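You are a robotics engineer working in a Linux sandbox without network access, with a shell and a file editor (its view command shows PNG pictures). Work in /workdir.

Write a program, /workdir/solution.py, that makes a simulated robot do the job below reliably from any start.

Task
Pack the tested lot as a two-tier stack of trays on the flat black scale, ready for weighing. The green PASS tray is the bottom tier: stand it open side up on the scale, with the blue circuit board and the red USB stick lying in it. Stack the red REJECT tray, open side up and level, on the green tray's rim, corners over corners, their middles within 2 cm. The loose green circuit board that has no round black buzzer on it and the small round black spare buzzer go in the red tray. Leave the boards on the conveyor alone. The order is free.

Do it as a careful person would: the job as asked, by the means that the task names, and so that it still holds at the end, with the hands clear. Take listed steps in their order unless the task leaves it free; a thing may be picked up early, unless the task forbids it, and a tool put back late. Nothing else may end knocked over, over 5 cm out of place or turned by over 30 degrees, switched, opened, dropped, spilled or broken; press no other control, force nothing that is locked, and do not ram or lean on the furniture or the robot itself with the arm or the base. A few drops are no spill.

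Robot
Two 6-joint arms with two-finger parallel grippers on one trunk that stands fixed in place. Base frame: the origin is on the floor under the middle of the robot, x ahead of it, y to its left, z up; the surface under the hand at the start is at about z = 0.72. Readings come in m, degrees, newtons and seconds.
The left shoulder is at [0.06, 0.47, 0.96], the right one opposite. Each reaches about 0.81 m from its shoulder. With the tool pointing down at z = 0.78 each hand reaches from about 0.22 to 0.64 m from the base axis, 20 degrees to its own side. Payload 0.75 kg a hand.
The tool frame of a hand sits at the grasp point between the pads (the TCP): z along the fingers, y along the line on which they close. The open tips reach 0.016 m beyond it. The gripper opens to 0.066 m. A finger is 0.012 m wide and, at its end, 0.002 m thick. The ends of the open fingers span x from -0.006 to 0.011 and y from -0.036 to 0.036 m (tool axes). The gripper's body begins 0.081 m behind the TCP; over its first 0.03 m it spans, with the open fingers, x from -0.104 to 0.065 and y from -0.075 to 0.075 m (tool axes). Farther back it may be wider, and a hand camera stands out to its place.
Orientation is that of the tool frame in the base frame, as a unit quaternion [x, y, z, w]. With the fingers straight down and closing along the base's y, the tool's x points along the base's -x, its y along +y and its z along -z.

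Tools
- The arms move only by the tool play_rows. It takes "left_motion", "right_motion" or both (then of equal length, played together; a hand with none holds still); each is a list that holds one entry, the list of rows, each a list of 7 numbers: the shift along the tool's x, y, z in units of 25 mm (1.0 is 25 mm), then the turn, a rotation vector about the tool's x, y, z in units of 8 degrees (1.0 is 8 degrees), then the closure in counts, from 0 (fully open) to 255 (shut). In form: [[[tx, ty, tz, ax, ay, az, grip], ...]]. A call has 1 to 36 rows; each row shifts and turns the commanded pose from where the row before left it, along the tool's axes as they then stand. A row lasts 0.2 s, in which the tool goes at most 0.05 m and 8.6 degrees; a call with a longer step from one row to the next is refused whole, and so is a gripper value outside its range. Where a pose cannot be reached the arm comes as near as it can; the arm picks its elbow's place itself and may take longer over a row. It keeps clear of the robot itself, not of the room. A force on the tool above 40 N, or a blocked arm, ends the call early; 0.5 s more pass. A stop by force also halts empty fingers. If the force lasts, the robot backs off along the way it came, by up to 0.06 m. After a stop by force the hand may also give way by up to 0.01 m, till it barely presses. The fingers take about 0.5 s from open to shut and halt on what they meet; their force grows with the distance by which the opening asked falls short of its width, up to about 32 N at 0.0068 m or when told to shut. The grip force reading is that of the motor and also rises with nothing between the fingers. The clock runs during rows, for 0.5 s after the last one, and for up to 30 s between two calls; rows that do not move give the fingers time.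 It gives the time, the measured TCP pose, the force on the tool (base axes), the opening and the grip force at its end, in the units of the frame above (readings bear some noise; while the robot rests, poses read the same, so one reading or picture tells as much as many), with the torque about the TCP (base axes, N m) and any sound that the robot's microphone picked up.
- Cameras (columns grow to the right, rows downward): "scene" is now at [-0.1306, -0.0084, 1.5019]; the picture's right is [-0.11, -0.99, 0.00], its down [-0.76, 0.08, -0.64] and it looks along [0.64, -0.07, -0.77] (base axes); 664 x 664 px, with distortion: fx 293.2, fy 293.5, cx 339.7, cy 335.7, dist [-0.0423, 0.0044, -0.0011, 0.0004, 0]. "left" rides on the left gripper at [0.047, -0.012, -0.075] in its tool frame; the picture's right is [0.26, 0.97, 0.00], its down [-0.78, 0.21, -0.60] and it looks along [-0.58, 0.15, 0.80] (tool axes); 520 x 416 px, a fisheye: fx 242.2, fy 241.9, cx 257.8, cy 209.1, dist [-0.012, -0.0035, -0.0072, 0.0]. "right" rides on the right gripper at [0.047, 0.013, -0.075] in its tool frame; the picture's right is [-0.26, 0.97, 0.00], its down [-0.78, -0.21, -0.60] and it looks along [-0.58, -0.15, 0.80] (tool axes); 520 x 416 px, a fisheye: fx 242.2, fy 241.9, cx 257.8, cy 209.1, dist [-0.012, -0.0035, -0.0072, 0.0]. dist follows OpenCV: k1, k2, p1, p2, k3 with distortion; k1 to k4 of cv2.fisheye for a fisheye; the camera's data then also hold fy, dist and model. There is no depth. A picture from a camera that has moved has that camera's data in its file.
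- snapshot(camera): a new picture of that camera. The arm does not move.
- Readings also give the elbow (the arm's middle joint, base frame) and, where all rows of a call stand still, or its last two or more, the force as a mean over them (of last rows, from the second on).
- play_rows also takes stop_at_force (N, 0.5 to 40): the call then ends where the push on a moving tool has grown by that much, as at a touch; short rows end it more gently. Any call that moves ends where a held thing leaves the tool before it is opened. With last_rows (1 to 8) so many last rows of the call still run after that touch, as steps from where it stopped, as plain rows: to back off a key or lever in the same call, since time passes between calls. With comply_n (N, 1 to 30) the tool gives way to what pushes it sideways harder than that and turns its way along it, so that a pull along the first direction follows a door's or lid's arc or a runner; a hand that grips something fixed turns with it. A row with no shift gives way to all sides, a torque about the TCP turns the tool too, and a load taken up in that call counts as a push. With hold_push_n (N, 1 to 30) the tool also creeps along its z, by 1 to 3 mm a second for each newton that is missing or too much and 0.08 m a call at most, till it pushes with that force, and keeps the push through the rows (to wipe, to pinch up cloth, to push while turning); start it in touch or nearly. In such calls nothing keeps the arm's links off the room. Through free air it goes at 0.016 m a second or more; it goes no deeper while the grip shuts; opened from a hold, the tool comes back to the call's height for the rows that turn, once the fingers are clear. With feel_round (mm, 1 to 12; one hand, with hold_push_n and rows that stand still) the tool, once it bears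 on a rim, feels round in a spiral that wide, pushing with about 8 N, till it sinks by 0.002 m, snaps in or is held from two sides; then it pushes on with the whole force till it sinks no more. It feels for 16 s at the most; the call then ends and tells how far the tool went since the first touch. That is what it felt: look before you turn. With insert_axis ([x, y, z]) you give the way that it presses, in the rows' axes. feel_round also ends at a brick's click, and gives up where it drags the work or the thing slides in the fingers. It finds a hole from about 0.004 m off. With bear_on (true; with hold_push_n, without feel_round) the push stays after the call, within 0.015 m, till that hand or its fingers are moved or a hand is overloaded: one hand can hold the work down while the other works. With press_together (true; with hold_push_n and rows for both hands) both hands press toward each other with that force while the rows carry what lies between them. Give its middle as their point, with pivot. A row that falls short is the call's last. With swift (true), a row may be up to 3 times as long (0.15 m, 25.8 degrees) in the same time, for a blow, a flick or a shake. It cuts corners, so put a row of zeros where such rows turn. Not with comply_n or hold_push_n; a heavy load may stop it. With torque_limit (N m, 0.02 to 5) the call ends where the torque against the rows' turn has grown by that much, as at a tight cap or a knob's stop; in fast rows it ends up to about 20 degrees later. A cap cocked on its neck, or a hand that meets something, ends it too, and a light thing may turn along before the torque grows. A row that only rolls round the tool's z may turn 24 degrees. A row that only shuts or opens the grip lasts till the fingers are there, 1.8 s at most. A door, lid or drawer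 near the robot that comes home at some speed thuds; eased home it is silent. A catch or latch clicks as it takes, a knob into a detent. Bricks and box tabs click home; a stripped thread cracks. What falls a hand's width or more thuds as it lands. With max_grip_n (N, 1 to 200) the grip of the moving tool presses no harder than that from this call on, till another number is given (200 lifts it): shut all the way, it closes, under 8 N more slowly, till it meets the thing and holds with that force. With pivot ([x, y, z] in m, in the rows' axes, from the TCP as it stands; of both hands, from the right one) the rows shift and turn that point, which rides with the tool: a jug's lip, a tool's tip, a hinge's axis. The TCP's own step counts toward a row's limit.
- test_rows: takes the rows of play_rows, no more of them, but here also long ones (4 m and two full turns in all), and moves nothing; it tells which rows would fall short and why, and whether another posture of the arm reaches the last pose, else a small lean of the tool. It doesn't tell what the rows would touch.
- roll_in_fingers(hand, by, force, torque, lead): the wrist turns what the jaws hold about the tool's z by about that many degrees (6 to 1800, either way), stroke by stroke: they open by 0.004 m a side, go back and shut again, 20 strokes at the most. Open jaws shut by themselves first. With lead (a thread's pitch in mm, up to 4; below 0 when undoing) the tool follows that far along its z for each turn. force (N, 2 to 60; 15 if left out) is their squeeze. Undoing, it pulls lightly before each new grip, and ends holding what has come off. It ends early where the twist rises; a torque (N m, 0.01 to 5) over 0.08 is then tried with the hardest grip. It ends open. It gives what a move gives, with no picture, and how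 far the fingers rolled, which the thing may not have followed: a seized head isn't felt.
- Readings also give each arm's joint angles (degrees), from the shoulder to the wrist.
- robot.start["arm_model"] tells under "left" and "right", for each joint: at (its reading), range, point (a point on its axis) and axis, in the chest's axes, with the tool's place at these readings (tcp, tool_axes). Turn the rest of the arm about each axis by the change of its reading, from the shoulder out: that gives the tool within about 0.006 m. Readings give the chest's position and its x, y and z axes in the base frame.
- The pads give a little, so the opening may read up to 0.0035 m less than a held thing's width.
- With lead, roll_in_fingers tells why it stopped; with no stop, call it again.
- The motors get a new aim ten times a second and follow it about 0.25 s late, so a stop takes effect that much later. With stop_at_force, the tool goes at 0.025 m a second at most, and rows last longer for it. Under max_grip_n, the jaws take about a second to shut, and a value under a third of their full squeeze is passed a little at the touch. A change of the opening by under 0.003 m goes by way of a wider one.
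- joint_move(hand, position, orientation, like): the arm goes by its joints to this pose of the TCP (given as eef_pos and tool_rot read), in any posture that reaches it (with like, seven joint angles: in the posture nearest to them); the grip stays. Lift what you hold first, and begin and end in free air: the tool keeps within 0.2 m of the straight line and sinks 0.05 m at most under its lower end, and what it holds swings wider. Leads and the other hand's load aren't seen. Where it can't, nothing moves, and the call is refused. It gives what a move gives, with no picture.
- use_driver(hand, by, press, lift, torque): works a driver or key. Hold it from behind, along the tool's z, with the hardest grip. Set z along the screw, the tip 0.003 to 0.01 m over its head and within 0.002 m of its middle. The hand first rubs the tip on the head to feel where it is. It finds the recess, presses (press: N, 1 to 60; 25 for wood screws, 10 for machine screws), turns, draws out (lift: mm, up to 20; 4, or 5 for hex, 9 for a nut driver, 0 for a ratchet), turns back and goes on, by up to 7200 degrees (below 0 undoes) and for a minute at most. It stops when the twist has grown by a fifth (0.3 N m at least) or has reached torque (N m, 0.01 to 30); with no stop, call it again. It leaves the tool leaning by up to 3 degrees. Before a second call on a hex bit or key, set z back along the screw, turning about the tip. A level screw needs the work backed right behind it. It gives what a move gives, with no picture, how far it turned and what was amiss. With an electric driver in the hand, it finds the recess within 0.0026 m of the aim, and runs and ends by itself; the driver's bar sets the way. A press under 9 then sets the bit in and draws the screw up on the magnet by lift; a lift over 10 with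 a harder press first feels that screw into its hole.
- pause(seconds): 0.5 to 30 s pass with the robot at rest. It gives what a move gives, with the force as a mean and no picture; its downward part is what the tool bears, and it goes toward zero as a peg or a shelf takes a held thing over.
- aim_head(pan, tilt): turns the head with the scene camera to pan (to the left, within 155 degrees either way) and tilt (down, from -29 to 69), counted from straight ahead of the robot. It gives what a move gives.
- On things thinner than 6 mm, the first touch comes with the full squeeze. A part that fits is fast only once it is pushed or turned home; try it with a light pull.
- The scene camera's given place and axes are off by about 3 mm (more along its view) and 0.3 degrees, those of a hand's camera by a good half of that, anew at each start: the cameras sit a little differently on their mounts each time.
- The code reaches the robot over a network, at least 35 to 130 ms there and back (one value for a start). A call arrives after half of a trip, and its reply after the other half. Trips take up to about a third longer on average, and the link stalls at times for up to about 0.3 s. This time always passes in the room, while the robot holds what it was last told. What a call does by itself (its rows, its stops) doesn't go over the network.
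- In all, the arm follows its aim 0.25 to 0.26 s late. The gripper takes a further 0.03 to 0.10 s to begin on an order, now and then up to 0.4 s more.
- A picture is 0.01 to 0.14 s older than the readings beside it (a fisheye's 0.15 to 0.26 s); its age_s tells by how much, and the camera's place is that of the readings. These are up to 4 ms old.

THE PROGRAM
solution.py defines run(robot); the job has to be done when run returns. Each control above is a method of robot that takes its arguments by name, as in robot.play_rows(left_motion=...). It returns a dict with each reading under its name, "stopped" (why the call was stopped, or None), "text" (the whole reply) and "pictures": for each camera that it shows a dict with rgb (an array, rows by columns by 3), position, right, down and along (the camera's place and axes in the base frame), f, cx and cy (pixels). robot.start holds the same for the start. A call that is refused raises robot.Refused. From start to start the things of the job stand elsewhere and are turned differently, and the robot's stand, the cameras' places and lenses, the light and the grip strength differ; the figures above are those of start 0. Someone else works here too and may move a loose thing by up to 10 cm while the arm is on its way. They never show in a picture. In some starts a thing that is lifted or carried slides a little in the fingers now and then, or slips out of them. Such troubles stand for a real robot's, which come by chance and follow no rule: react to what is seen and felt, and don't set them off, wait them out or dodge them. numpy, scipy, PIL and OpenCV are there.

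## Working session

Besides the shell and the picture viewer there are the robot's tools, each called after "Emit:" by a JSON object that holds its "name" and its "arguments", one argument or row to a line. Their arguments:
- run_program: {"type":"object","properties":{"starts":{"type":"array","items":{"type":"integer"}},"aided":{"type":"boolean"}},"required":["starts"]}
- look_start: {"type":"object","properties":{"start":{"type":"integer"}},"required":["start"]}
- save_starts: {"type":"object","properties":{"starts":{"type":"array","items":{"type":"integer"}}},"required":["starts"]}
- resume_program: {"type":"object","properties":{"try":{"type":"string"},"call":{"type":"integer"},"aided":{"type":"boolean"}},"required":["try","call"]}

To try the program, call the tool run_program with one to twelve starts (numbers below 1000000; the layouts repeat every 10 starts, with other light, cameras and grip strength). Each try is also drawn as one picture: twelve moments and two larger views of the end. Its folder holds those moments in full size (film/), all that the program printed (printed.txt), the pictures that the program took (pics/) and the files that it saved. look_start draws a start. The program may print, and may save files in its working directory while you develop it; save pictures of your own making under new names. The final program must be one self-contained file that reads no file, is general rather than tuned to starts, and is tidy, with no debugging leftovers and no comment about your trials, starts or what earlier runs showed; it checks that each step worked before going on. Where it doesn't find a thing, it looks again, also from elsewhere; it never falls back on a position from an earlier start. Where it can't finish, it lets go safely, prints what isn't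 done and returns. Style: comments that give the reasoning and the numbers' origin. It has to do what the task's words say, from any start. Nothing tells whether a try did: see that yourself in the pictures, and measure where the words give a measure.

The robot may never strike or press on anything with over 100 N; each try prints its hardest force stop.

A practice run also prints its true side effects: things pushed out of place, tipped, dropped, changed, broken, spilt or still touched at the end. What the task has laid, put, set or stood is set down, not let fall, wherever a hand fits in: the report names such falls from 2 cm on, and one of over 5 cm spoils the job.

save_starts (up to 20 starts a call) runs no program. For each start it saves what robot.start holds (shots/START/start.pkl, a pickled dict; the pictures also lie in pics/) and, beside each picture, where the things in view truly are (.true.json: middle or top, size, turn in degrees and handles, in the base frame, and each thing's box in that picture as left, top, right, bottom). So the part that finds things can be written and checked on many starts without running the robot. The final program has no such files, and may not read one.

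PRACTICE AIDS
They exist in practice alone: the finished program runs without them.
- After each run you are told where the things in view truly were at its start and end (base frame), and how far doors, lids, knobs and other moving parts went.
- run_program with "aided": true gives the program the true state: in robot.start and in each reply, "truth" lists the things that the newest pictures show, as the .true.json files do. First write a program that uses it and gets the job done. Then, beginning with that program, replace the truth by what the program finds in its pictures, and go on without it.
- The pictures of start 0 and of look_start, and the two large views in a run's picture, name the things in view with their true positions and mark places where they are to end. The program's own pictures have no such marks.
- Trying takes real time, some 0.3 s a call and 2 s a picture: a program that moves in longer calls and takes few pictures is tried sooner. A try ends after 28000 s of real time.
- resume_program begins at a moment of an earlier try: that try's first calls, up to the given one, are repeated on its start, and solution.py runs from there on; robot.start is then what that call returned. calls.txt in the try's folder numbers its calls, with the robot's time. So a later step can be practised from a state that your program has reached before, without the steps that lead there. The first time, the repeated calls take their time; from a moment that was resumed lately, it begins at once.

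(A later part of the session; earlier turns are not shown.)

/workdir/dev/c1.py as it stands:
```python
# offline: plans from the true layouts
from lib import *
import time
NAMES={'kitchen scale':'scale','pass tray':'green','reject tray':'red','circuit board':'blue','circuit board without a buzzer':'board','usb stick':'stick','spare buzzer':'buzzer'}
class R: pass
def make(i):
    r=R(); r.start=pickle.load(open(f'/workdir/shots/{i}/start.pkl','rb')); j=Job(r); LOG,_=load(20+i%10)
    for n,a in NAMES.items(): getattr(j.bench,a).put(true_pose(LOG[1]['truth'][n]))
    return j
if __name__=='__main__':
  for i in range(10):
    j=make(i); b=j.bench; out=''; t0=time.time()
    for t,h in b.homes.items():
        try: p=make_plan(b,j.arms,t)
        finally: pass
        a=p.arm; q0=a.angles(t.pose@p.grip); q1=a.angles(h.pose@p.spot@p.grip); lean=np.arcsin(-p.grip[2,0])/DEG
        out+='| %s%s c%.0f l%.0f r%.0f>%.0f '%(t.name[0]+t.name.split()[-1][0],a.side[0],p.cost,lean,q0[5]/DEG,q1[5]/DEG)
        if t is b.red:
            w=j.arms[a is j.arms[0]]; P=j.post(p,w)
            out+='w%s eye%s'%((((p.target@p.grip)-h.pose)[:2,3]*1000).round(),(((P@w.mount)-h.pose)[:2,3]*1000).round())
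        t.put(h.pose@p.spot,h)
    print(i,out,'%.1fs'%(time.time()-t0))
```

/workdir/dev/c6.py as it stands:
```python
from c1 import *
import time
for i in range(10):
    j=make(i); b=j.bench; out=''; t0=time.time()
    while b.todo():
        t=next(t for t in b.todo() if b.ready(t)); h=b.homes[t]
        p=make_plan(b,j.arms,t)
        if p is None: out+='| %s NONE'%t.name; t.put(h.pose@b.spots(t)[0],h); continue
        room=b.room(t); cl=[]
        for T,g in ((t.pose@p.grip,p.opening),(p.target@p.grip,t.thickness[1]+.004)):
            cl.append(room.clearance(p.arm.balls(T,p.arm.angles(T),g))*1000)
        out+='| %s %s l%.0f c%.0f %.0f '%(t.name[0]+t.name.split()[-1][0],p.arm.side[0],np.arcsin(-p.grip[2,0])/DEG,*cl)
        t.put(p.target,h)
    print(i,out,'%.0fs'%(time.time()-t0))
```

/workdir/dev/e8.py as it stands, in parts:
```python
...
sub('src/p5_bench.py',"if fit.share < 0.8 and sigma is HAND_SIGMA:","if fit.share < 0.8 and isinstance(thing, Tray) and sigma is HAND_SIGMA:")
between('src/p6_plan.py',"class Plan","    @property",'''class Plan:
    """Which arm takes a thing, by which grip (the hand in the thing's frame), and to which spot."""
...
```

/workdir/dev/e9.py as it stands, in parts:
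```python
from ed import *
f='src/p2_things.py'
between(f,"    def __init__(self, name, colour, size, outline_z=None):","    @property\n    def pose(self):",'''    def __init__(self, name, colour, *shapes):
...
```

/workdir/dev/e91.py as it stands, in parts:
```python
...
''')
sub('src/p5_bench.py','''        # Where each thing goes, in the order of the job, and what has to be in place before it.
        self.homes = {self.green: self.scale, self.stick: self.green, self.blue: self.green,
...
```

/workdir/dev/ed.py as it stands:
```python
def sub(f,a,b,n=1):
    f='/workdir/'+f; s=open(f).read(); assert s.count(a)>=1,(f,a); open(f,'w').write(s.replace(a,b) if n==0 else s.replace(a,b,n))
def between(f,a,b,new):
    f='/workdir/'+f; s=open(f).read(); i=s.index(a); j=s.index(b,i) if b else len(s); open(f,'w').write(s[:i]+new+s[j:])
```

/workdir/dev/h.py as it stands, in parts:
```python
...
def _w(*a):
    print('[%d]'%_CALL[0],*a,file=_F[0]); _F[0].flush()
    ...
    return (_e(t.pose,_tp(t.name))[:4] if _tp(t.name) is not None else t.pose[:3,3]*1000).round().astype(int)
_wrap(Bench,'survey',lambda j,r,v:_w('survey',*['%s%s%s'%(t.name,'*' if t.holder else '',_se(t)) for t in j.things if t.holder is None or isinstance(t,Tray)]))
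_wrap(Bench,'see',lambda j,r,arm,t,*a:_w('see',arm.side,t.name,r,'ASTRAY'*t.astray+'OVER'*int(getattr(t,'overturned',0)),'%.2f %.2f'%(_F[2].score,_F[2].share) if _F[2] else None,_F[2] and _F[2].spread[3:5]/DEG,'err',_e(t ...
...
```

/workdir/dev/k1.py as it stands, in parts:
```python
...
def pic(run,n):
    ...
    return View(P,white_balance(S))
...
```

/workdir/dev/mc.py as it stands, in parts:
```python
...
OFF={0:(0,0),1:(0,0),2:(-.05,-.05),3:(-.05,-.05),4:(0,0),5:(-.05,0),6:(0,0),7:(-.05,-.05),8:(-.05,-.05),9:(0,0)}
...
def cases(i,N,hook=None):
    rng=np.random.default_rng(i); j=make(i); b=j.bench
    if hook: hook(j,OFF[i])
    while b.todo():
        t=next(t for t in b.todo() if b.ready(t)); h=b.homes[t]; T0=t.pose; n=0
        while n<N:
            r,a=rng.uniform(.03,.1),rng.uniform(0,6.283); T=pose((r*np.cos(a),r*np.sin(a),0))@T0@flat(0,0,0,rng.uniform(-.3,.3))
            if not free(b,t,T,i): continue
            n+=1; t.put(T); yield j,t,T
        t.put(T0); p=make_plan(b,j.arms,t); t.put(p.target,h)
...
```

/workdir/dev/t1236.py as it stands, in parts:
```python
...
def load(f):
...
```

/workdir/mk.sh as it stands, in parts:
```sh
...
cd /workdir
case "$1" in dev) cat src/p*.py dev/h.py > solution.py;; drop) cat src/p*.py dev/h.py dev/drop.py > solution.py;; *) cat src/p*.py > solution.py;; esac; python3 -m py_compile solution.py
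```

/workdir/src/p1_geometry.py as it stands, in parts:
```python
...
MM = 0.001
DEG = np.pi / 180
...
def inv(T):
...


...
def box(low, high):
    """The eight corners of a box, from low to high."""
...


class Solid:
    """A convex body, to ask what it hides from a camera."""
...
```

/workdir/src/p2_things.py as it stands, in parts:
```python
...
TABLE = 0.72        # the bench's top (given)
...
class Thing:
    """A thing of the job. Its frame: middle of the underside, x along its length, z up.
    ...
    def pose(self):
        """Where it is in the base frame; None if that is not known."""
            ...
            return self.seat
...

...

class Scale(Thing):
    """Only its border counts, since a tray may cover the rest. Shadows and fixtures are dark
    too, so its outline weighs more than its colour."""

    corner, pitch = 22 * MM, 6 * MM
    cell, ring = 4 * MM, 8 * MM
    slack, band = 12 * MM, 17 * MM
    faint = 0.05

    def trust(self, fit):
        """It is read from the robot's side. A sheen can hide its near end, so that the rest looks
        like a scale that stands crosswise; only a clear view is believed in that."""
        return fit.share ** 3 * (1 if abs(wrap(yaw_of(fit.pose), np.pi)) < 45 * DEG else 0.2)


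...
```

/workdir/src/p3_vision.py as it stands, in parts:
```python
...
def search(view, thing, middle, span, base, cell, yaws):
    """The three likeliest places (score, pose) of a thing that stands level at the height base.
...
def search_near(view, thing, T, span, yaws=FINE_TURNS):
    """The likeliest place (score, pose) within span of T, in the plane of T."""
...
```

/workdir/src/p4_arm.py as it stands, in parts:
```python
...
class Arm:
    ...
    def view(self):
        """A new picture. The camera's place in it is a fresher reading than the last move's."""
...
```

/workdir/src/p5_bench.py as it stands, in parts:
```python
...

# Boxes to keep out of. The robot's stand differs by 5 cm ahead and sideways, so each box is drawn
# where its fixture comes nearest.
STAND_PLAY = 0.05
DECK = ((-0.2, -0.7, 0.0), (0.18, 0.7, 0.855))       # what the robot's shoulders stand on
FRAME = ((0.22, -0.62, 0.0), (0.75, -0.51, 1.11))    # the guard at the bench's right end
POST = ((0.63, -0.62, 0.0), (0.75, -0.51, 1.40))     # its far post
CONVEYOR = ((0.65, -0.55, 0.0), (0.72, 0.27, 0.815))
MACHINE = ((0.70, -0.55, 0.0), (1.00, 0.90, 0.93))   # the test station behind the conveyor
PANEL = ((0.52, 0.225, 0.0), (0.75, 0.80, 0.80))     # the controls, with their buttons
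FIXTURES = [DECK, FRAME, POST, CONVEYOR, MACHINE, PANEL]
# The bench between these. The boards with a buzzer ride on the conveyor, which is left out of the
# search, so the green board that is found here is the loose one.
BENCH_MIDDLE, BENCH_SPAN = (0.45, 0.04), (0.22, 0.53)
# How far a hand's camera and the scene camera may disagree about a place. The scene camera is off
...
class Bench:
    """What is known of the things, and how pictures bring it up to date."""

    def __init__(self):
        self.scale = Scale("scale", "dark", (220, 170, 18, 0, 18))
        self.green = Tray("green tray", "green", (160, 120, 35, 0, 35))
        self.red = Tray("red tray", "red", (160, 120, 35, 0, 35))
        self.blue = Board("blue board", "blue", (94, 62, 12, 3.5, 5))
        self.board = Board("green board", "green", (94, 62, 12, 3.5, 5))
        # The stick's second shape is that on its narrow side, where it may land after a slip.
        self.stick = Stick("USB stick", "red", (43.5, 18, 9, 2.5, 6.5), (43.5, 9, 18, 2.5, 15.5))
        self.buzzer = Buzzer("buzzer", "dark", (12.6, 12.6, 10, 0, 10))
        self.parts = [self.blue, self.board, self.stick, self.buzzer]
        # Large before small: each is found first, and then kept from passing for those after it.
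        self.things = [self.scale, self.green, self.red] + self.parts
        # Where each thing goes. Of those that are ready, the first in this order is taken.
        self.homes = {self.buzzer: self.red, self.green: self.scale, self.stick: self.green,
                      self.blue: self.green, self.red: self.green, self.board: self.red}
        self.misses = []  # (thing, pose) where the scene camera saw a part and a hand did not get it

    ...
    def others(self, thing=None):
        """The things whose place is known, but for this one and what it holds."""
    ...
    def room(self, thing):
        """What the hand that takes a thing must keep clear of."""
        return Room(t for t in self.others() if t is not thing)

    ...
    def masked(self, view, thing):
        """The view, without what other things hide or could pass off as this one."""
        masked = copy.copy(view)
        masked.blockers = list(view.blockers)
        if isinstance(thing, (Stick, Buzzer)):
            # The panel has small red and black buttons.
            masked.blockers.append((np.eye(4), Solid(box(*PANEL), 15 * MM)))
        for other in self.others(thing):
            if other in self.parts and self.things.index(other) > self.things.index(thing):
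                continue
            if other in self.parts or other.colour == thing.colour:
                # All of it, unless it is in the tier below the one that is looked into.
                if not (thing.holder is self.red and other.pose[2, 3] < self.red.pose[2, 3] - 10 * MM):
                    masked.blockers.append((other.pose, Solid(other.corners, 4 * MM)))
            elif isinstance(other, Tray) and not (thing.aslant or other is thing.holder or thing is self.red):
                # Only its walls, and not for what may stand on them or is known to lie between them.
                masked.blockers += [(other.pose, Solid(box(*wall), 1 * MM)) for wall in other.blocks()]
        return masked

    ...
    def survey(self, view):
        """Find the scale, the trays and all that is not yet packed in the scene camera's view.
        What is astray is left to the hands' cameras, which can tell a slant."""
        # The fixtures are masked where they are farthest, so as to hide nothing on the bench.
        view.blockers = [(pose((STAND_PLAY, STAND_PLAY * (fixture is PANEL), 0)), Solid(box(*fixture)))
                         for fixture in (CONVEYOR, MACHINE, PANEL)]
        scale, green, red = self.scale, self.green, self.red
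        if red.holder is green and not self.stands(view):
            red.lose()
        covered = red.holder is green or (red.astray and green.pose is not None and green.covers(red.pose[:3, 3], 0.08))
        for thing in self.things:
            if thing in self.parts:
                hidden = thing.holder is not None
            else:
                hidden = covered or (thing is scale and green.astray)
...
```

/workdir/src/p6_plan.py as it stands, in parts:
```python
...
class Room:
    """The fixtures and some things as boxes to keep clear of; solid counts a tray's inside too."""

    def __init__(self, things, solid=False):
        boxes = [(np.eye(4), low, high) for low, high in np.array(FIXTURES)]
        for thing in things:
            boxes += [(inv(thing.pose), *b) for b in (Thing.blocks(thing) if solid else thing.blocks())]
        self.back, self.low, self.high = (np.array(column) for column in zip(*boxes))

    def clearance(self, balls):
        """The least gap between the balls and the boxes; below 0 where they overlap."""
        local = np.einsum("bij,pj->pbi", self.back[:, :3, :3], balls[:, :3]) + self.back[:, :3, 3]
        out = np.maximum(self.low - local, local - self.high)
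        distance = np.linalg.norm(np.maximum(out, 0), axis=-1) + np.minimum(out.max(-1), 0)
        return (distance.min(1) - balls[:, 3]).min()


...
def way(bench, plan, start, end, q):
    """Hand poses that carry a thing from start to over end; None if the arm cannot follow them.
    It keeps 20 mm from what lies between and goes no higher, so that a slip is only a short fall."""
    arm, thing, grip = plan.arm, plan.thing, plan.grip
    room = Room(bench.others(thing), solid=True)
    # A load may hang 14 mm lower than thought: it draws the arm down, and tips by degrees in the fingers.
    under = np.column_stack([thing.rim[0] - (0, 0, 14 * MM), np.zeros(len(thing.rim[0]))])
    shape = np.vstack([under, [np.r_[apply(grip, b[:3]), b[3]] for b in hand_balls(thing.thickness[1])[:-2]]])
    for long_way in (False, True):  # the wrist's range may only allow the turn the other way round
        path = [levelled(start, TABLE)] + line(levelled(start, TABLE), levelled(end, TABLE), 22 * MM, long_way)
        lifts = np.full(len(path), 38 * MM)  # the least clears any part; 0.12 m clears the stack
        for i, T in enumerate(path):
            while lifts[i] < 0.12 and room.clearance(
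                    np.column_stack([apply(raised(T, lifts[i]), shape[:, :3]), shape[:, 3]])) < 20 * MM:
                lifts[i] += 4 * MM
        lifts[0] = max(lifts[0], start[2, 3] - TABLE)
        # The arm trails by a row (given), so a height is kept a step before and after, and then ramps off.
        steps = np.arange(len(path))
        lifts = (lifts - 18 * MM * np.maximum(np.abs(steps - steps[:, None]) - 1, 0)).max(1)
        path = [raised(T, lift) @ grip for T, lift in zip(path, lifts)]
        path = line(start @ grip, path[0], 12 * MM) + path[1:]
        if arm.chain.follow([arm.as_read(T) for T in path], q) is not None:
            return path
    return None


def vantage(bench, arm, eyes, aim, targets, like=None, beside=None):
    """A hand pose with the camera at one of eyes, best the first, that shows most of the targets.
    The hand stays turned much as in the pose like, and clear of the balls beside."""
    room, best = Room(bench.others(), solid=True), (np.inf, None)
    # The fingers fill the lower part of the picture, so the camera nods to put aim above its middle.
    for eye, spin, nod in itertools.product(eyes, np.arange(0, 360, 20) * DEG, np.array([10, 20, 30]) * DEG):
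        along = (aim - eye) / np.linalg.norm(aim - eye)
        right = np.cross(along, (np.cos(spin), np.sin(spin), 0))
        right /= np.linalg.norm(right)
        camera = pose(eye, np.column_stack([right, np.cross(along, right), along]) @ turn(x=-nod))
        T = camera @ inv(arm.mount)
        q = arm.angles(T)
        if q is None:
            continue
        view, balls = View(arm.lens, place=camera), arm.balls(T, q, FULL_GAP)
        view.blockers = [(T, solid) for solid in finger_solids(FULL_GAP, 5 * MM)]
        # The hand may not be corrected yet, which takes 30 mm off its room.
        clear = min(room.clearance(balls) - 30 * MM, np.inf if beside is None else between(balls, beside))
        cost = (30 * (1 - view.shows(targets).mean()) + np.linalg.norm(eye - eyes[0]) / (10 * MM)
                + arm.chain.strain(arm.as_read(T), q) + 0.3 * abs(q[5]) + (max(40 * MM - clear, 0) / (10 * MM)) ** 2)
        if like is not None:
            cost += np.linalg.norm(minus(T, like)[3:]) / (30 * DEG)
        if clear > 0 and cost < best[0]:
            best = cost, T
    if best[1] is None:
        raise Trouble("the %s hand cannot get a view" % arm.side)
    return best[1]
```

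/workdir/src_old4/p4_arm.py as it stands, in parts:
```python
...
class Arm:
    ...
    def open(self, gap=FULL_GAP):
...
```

```bash
cd /workdir/dev && cat > fx2.py <<'E'
from k1 import *
from mc import OFF
import time,re
V=[]
for d in sorted(glob.glob('/workdir/runs/*_start*')):
    run=os.path.basename(d); m=re.match(r'(\d+)_start(\d+)$',run)
    if not m or int(m[1])<20: continue
    fs=[f for f in sorted(glob.glob(d+'/pics/*_scene.png')) if not f.endswith('000_scene.png')]
    if not fs or not os.path.exists(d+'/pics/000_scene.png'): continue
    e=None
    if os.path.exists(d+'/log.txt'):
        l=next((l for l in open(d+'/log.txt') if 'survey' in l),'')
        k=[np.array(x.split(),float)[:2] for x in re.findall(r'(?:tray|board|stick)\[([^\]]*)\]',l)]
        if len(k)>=3: e=np.median(k,0)
    V.append((run,int(m[2])%10,pic(run,int(os.path.basename(fs[0])[:3])),e))
if __name__=='__main__':
 for L,H,fussy in ((730,95,0),(720,90,0),(740,95,0)):
  F=Thing("front","blue",(L,4,H,0,H)); F.fussy=fussy; F.cell=4*MM
  res=[]
  for run,i,v,e in V:
    s,T=search(v,F,np.array((0.68,-0.13)),np.full(2,0.12),TABLE,4*MM,[np.pi/2])[0]
    s2,U=search_near(v,F,T,30*MM,[0])
    a,b=(T[:2,3]-OFF[i])*1000,(U[:2,3]-OFF[i])*1000
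    res.append((s,s2,*a,*b,*(b-e if e is not None else (np.nan,)*2)))
  r=np.array(res); print(L,H,len(r))
  for f in (np.nanmin,np.nanmean,np.nanmax,np.nanstd): print('  ',f(r[:,:2],0).round(2).tolist(),f(r[:,2:],0))
E
python3 fx2.py; grep -h -A12 '"red emergency stop"' ../shots/[0-9]/pics/000_scene.true.json | head -0; python3 - <<'E'
import json,glob
for f in sorted(glob.glob('/workdir/shots/[0-9]/pics/000_*.true.json')):
    for t in json.load(open(f))['things']:
        if 'emergency' in t['name']: print(f,t); raise SystemExit
E
```

```text
730 95 118
   [0.42, 0.42] [ 688. -166.  686. -162.  690. -166.]
   [0.52, 0.5] [ 701.4 -113.8  700.8 -114.2  699.  -115.5]
   [0.8, 0.74] [ 718. -102.  718.  -98.  715. -104.]
   [0.09, 0.06] [ 6.6  9.9  7.   9.9  4.9 10.6]
720 90 118
   [0.42, 0.42] [ 688. -162.  688. -146.  690. -152.]
   [0.47, 0.47] [ 699.4 -109.3  700.8 -109.   699.1 -109.4]
   [0.61, 0.61] [718. -94. 718. -94. 715. -99.]
   [0.03, 0.03] [ 5.8 11.6  6.5 10.8  4.   9.9]
740 95 118
   [0.45, 0.45] [ 688. -128.  686. -130.  690. -124.]
   [0.54, 0.52] [ 701.7 -115.8  701.2 -115.8  699.4 -116.5]
   [0.81, 0.75] [ 718. -106.  718. -104.  715. -111.]
   [0.08, 0.05] [6.4 4.5 6.7 4.7 4.6 2.9]
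/workdir/shots/1/pics/000_left.true.json {'name': 'red emergency stop', 'centre': [0.695, 0.335, 0.799], 'handles': [[0.695, 0.335, 0.805]], 'moves': 'slides', 'axis': [0.0, 0.0, -1.0], 'now': 0.0, 'shut_open': [0.0, 0.008], 'box': [273, 264, 293, 285]}
```

```bash
cd /workdir && cp -r src src_old9 && python3 - <<'E'
import sys; sys.path.insert(0,'dev')
from ed import *
sub('src/p2_things.py','''class Scale(Thing):''','''class Front(Thing):
    """The conveyor's blue front, a landmark. More blue stands behind it, so its ring is uneven."""

    cell, fussy, faint = 4 * MM, 0.0, 0.3


class Scale(Thing):''')
between('src/p5_bench.py','# Boxes to keep out of.','# The bench between these.','''# Boxes to keep out of. The robot's stand differs by 5 cm ahead and sideways, so each box is drawn
# where its fixture comes nearest. Parts may lie close to the rear ones, which are therefore shifted
# by as much as the conveyor's front is seen to stand from FRONT.
STAND_PLAY = 0.05
DECK = ((-0.2, -0.7, 0.0), (0.18, 0.7, 0.855))       # what the robot's shoulders stand on
FRAME = ((0.22, -0.62, 0.0), (0.75, -0.51, 1.11))    # the guard at the bench's right end
POST = ((0.63, -0.62, 0.0), (0.75, -0.51, 1.40))     # its far post
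CONVEYOR = ((0.65, -0.55, 0.0), (0.72, 0.27, 0.815))
MACHINE = ((0.70, -0.55, 0.0), (1.00, 0.90, 0.93))   # the test station behind the conveyor
PANEL = ((0.52, 0.225, 0.0), (0.75, 0.80, 0.80))     # the controls, with their buttons
NEAR, REAR = (DECK, FRAME, POST), (CONVEYOR, MACHINE, PANEL)
FRONT = np.array([0.652, -0.166, TABLE])
''')
sub('src/p5_bench.py','''    def __init__(self):
        self.scale = Scale(''','''    def __init__(self):
        self.front, self.rear = Front("conveyor's front", "blue", (740, 4, 95, 0, 95)), np.eye(4)
        self.scale = Scale(''')
sub('src/p5_bench.py','return Room(t for t in self.others() if t is not thing)','return Room(self.rear, [t for t in self.others() if t is not thing])')
sub('src/p5_bench.py','masked.blockers.append((np.eye(4), Solid(box(*PANEL), 15 * MM)))','masked.blockers.append((self.rear, Solid(box(*PANEL), 15 * MM)))')
sub('src/p5_bench.py','''        # The fixtures are masked where they are farthest, so as to hide nothing on the bench.
        view.blockers = [(pose((STAND_PLAY, STAND_PLAY * (fixture is PANEL), 0)), Solid(box(*fixture)))
                         for fixture in (CONVEYOR, MACHINE, PANEL)]
''','''        middle, span = FRONT[:2] + STAND_PLAY / 2, np.full(2, 2 * STAND_PLAY)
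        score, T = search(view, self.front, middle, span, TABLE, self.front.cell, [90 * DEG])[0]
        if score > self.front.faint:
            self.rear = pose(T[:3, 3] - FRONT)
        # The fixtures are masked where they are farthest, so as to hide nothing on the bench.
        view.blockers = [(pose((STAND_PLAY, STAND_PLAY * (fixture is PANEL), 0)), Solid(box(*fixture)))
                         for fixture in REAR]
''')
sub('src/p6_plan.py','''    """The fixtures and some things as boxes to keep clear of; solid counts a tray's inside too."""

    def __init__(self, things, solid=False):
        boxes = [(np.eye(4), low, high) for low, high in np.array(FIXTURES)]
''','''    """The fixtures, the rear ones with their shift, and some things as boxes to keep clear of;
    solid counts a tray's inside too."""

    def __init__(self, shift, things, solid=False):
        boxes = [(np.eye(4), *fixture) for fixture in NEAR] + [(inv(shift), *fixture) for fixture in REAR]
''')
sub('src/p6_plan.py','Room(bench.others(thing), solid=True)','Room(bench.rear, bench.others(thing), solid=True)')
sub('src/p6_plan.py','Room(bench.others(), solid=True)','Room(bench.rear, bench.others(), solid=True)')
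sub('dev/h.py',"_w('survey',*[","_w('survey',j.rear[:2,3]*1000,*[")
sub('dev/c1.py',"    return j\n","    j.bench.rear=pose((.05+OFF[i%10][0],.05+OFF[i%10][1],0))\n    return j\n")
sub('dev/c1.py',"class R: pass\n","class R: pass\nOFF={0:(0,0),1:(0,0),2:(-.05,-.05),3:(-.05,-.05),4:(0,0),5:(-.05,0),6:(0,0),7:(-.05,-.05),8:(-.05,-.05),9:(0,0)}\n")
E
grep -n "FIXTURES\|Room(" src/*.py; ./mk.sh dev; cd dev; cat > fx3.py <<'E'
from k1 import *
from c1 import OFF
R=[]
for d in sorted(glob.glob('/workdir/runs/0[34][089]_start*')):
    run=os.path.basename(d); i=int(run.split('start')[1])%10; b=Bench()
    for f in sorted(glob.glob(d+'/pics/*_scene.png'))[1:]:
        v=pic(run,int(os.path.basename(f)[:3]))
        s,T=search(v,b.front,FRONT[:2]+STAND_PLAY/2,np.full(2,.1),TABLE,b.front.cell,[90*DEG])[0]
        R.append((s*100,*((T[:2,3]-FRONT[:2]-.05-OFF[i])*1000)))
R=np.array(R); print(len(R),R.min(0),R.mean(0),R.max(0),R.std(0))
E
python3 fx3.py; (python3 mc.py 20 0 4 6 > /tmp/mc0.txt 2>&1 & python3 mc.py 20 1 9 5 > /tmp/mc1.txt 2>&1; wait); sort /tmp/mc0.txt /tmp/mc1.txt; python3 c6.py
```

```text
src/p5_bench.py:70:        return Room(self.rear, [t for t in self.others() if t is not thing])
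src/p6_plan.py:96:    room = Room(bench.rear, bench.others(thing), solid=True)
src/p6_plan.py:121:    room, best = Room(bench.rear, bench.others(), solid=True), (np.inf, None)
231 [ 44.8 -13.  -13. ] [53.8 -1.2 -0.7] [77.3 17.   9. ] [8.2 6.4 4.9]
0 1 / 120 bbo(580 70 18) 29s
1 0 / 120 33s
4 1 / 120 bbu(536 -23 89) 25s
5 0 / 120 28s
6 0 / 120 27s
9 0 / 120 26s
0 | gt r l14 c15 13 | Us r l7 c6 3 | bb l l21 c74 8 | rt r l-0 c97 14 | bb r l14 c26 16 | gb l l-28 c72 10  11s
1 | gt l l-0 c48 13 | Us r l-14 c39 3 | bb l l-0 c26 8 | rt r l7 c91 14 | bb r l14 c113 11 | gb l l-7 c62 14  20s
2 | gt l l-0 c45 13 | Us r l14 c13 3 | bb l l14 c41 8 | rt r l-0 c102 14 | bb r l-7 c16 15 | gb l l14 c67 14  11s
3 | gt l l-0 c56 13 | Us r l-7 c27 3 | bb l l-0 c21 8 | rt r l-0 c52 14 | bb r l14 c24 16 | gb l l-0 c34 14  9s
4 | bb r l14 c13 22 | gt l l7 c25 13 | Us r l7 c30 3 | bb l l14 c30 8 | rt r l-0 c67 14 | gb l l-21 c31 13  9s
5 | gt r l-0 c19 13 | Us r l-0 c34 3 | bb l l14 c68 8 | rt r l-7 c20 14 | bb r l7 c17 16 | gb l l14 c22 14  14s
6 | gt l l-0 c63 13 | Us r l7 c39 3 | bb l l-0 c19 8 | rt r l-0 c84 14 | bb r l-7 c45 15 | gb l l-0 c27 14  14s
7 | gt l l-14 c28 13 | Us r l-0 c18 3 | bb l l21 c55 8 | rt r l-0 c51 14 | bb r l7 c15 16 | gb l l21 c88 14  14s
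8 | gt l l-0 c31 13 | Us r l-0 c64 3 | bb l l7 c30 8 | rt r l-7 c63 14 | bb r l7 c14 16 | gb l l7 c30 14  10s
9 | gt l l-0 c64 13 | Us r l-0 c21 3 | bb l l7 c13 8 | rt r l-0 c61 14 | bb r l7 c11 16 | gb l l-0 c41 14  10s
```

```bash
cd /workdir/dev && sed -e 's/rng.uniform(-.3,.3)/rng.uniform(-3.14,3.14)/' -e 's/rng.uniform(.03,.1)/rng.uniform(0,.06)/' mc.py > mc2.py && (python3 mc2.py 25 0 2 4 6 8 > /tmp/mc0.txt 2>&1 & python3 mc2.py 25 1 3 5 7 9 > /tmp/mc1.txt 2>&1; wait); sort /tmp/mc0.txt /tmp/mc1.txt
```

```text
0 2 / 150 bbo(586 118 47) bbo(573 105 51) 20s
1 0 / 150 29s
2 0 / 150 21s
3 0 / 150 25s
4 0 / 150 40s
5 0 / 150 33s
6 0 / 150 24s
7 0 / 150 31s
8 0 / 150 38s
9 3 / 150 bbo(594 178 55) bbo(598 195 64) bbo(645 161 69) 30s
```

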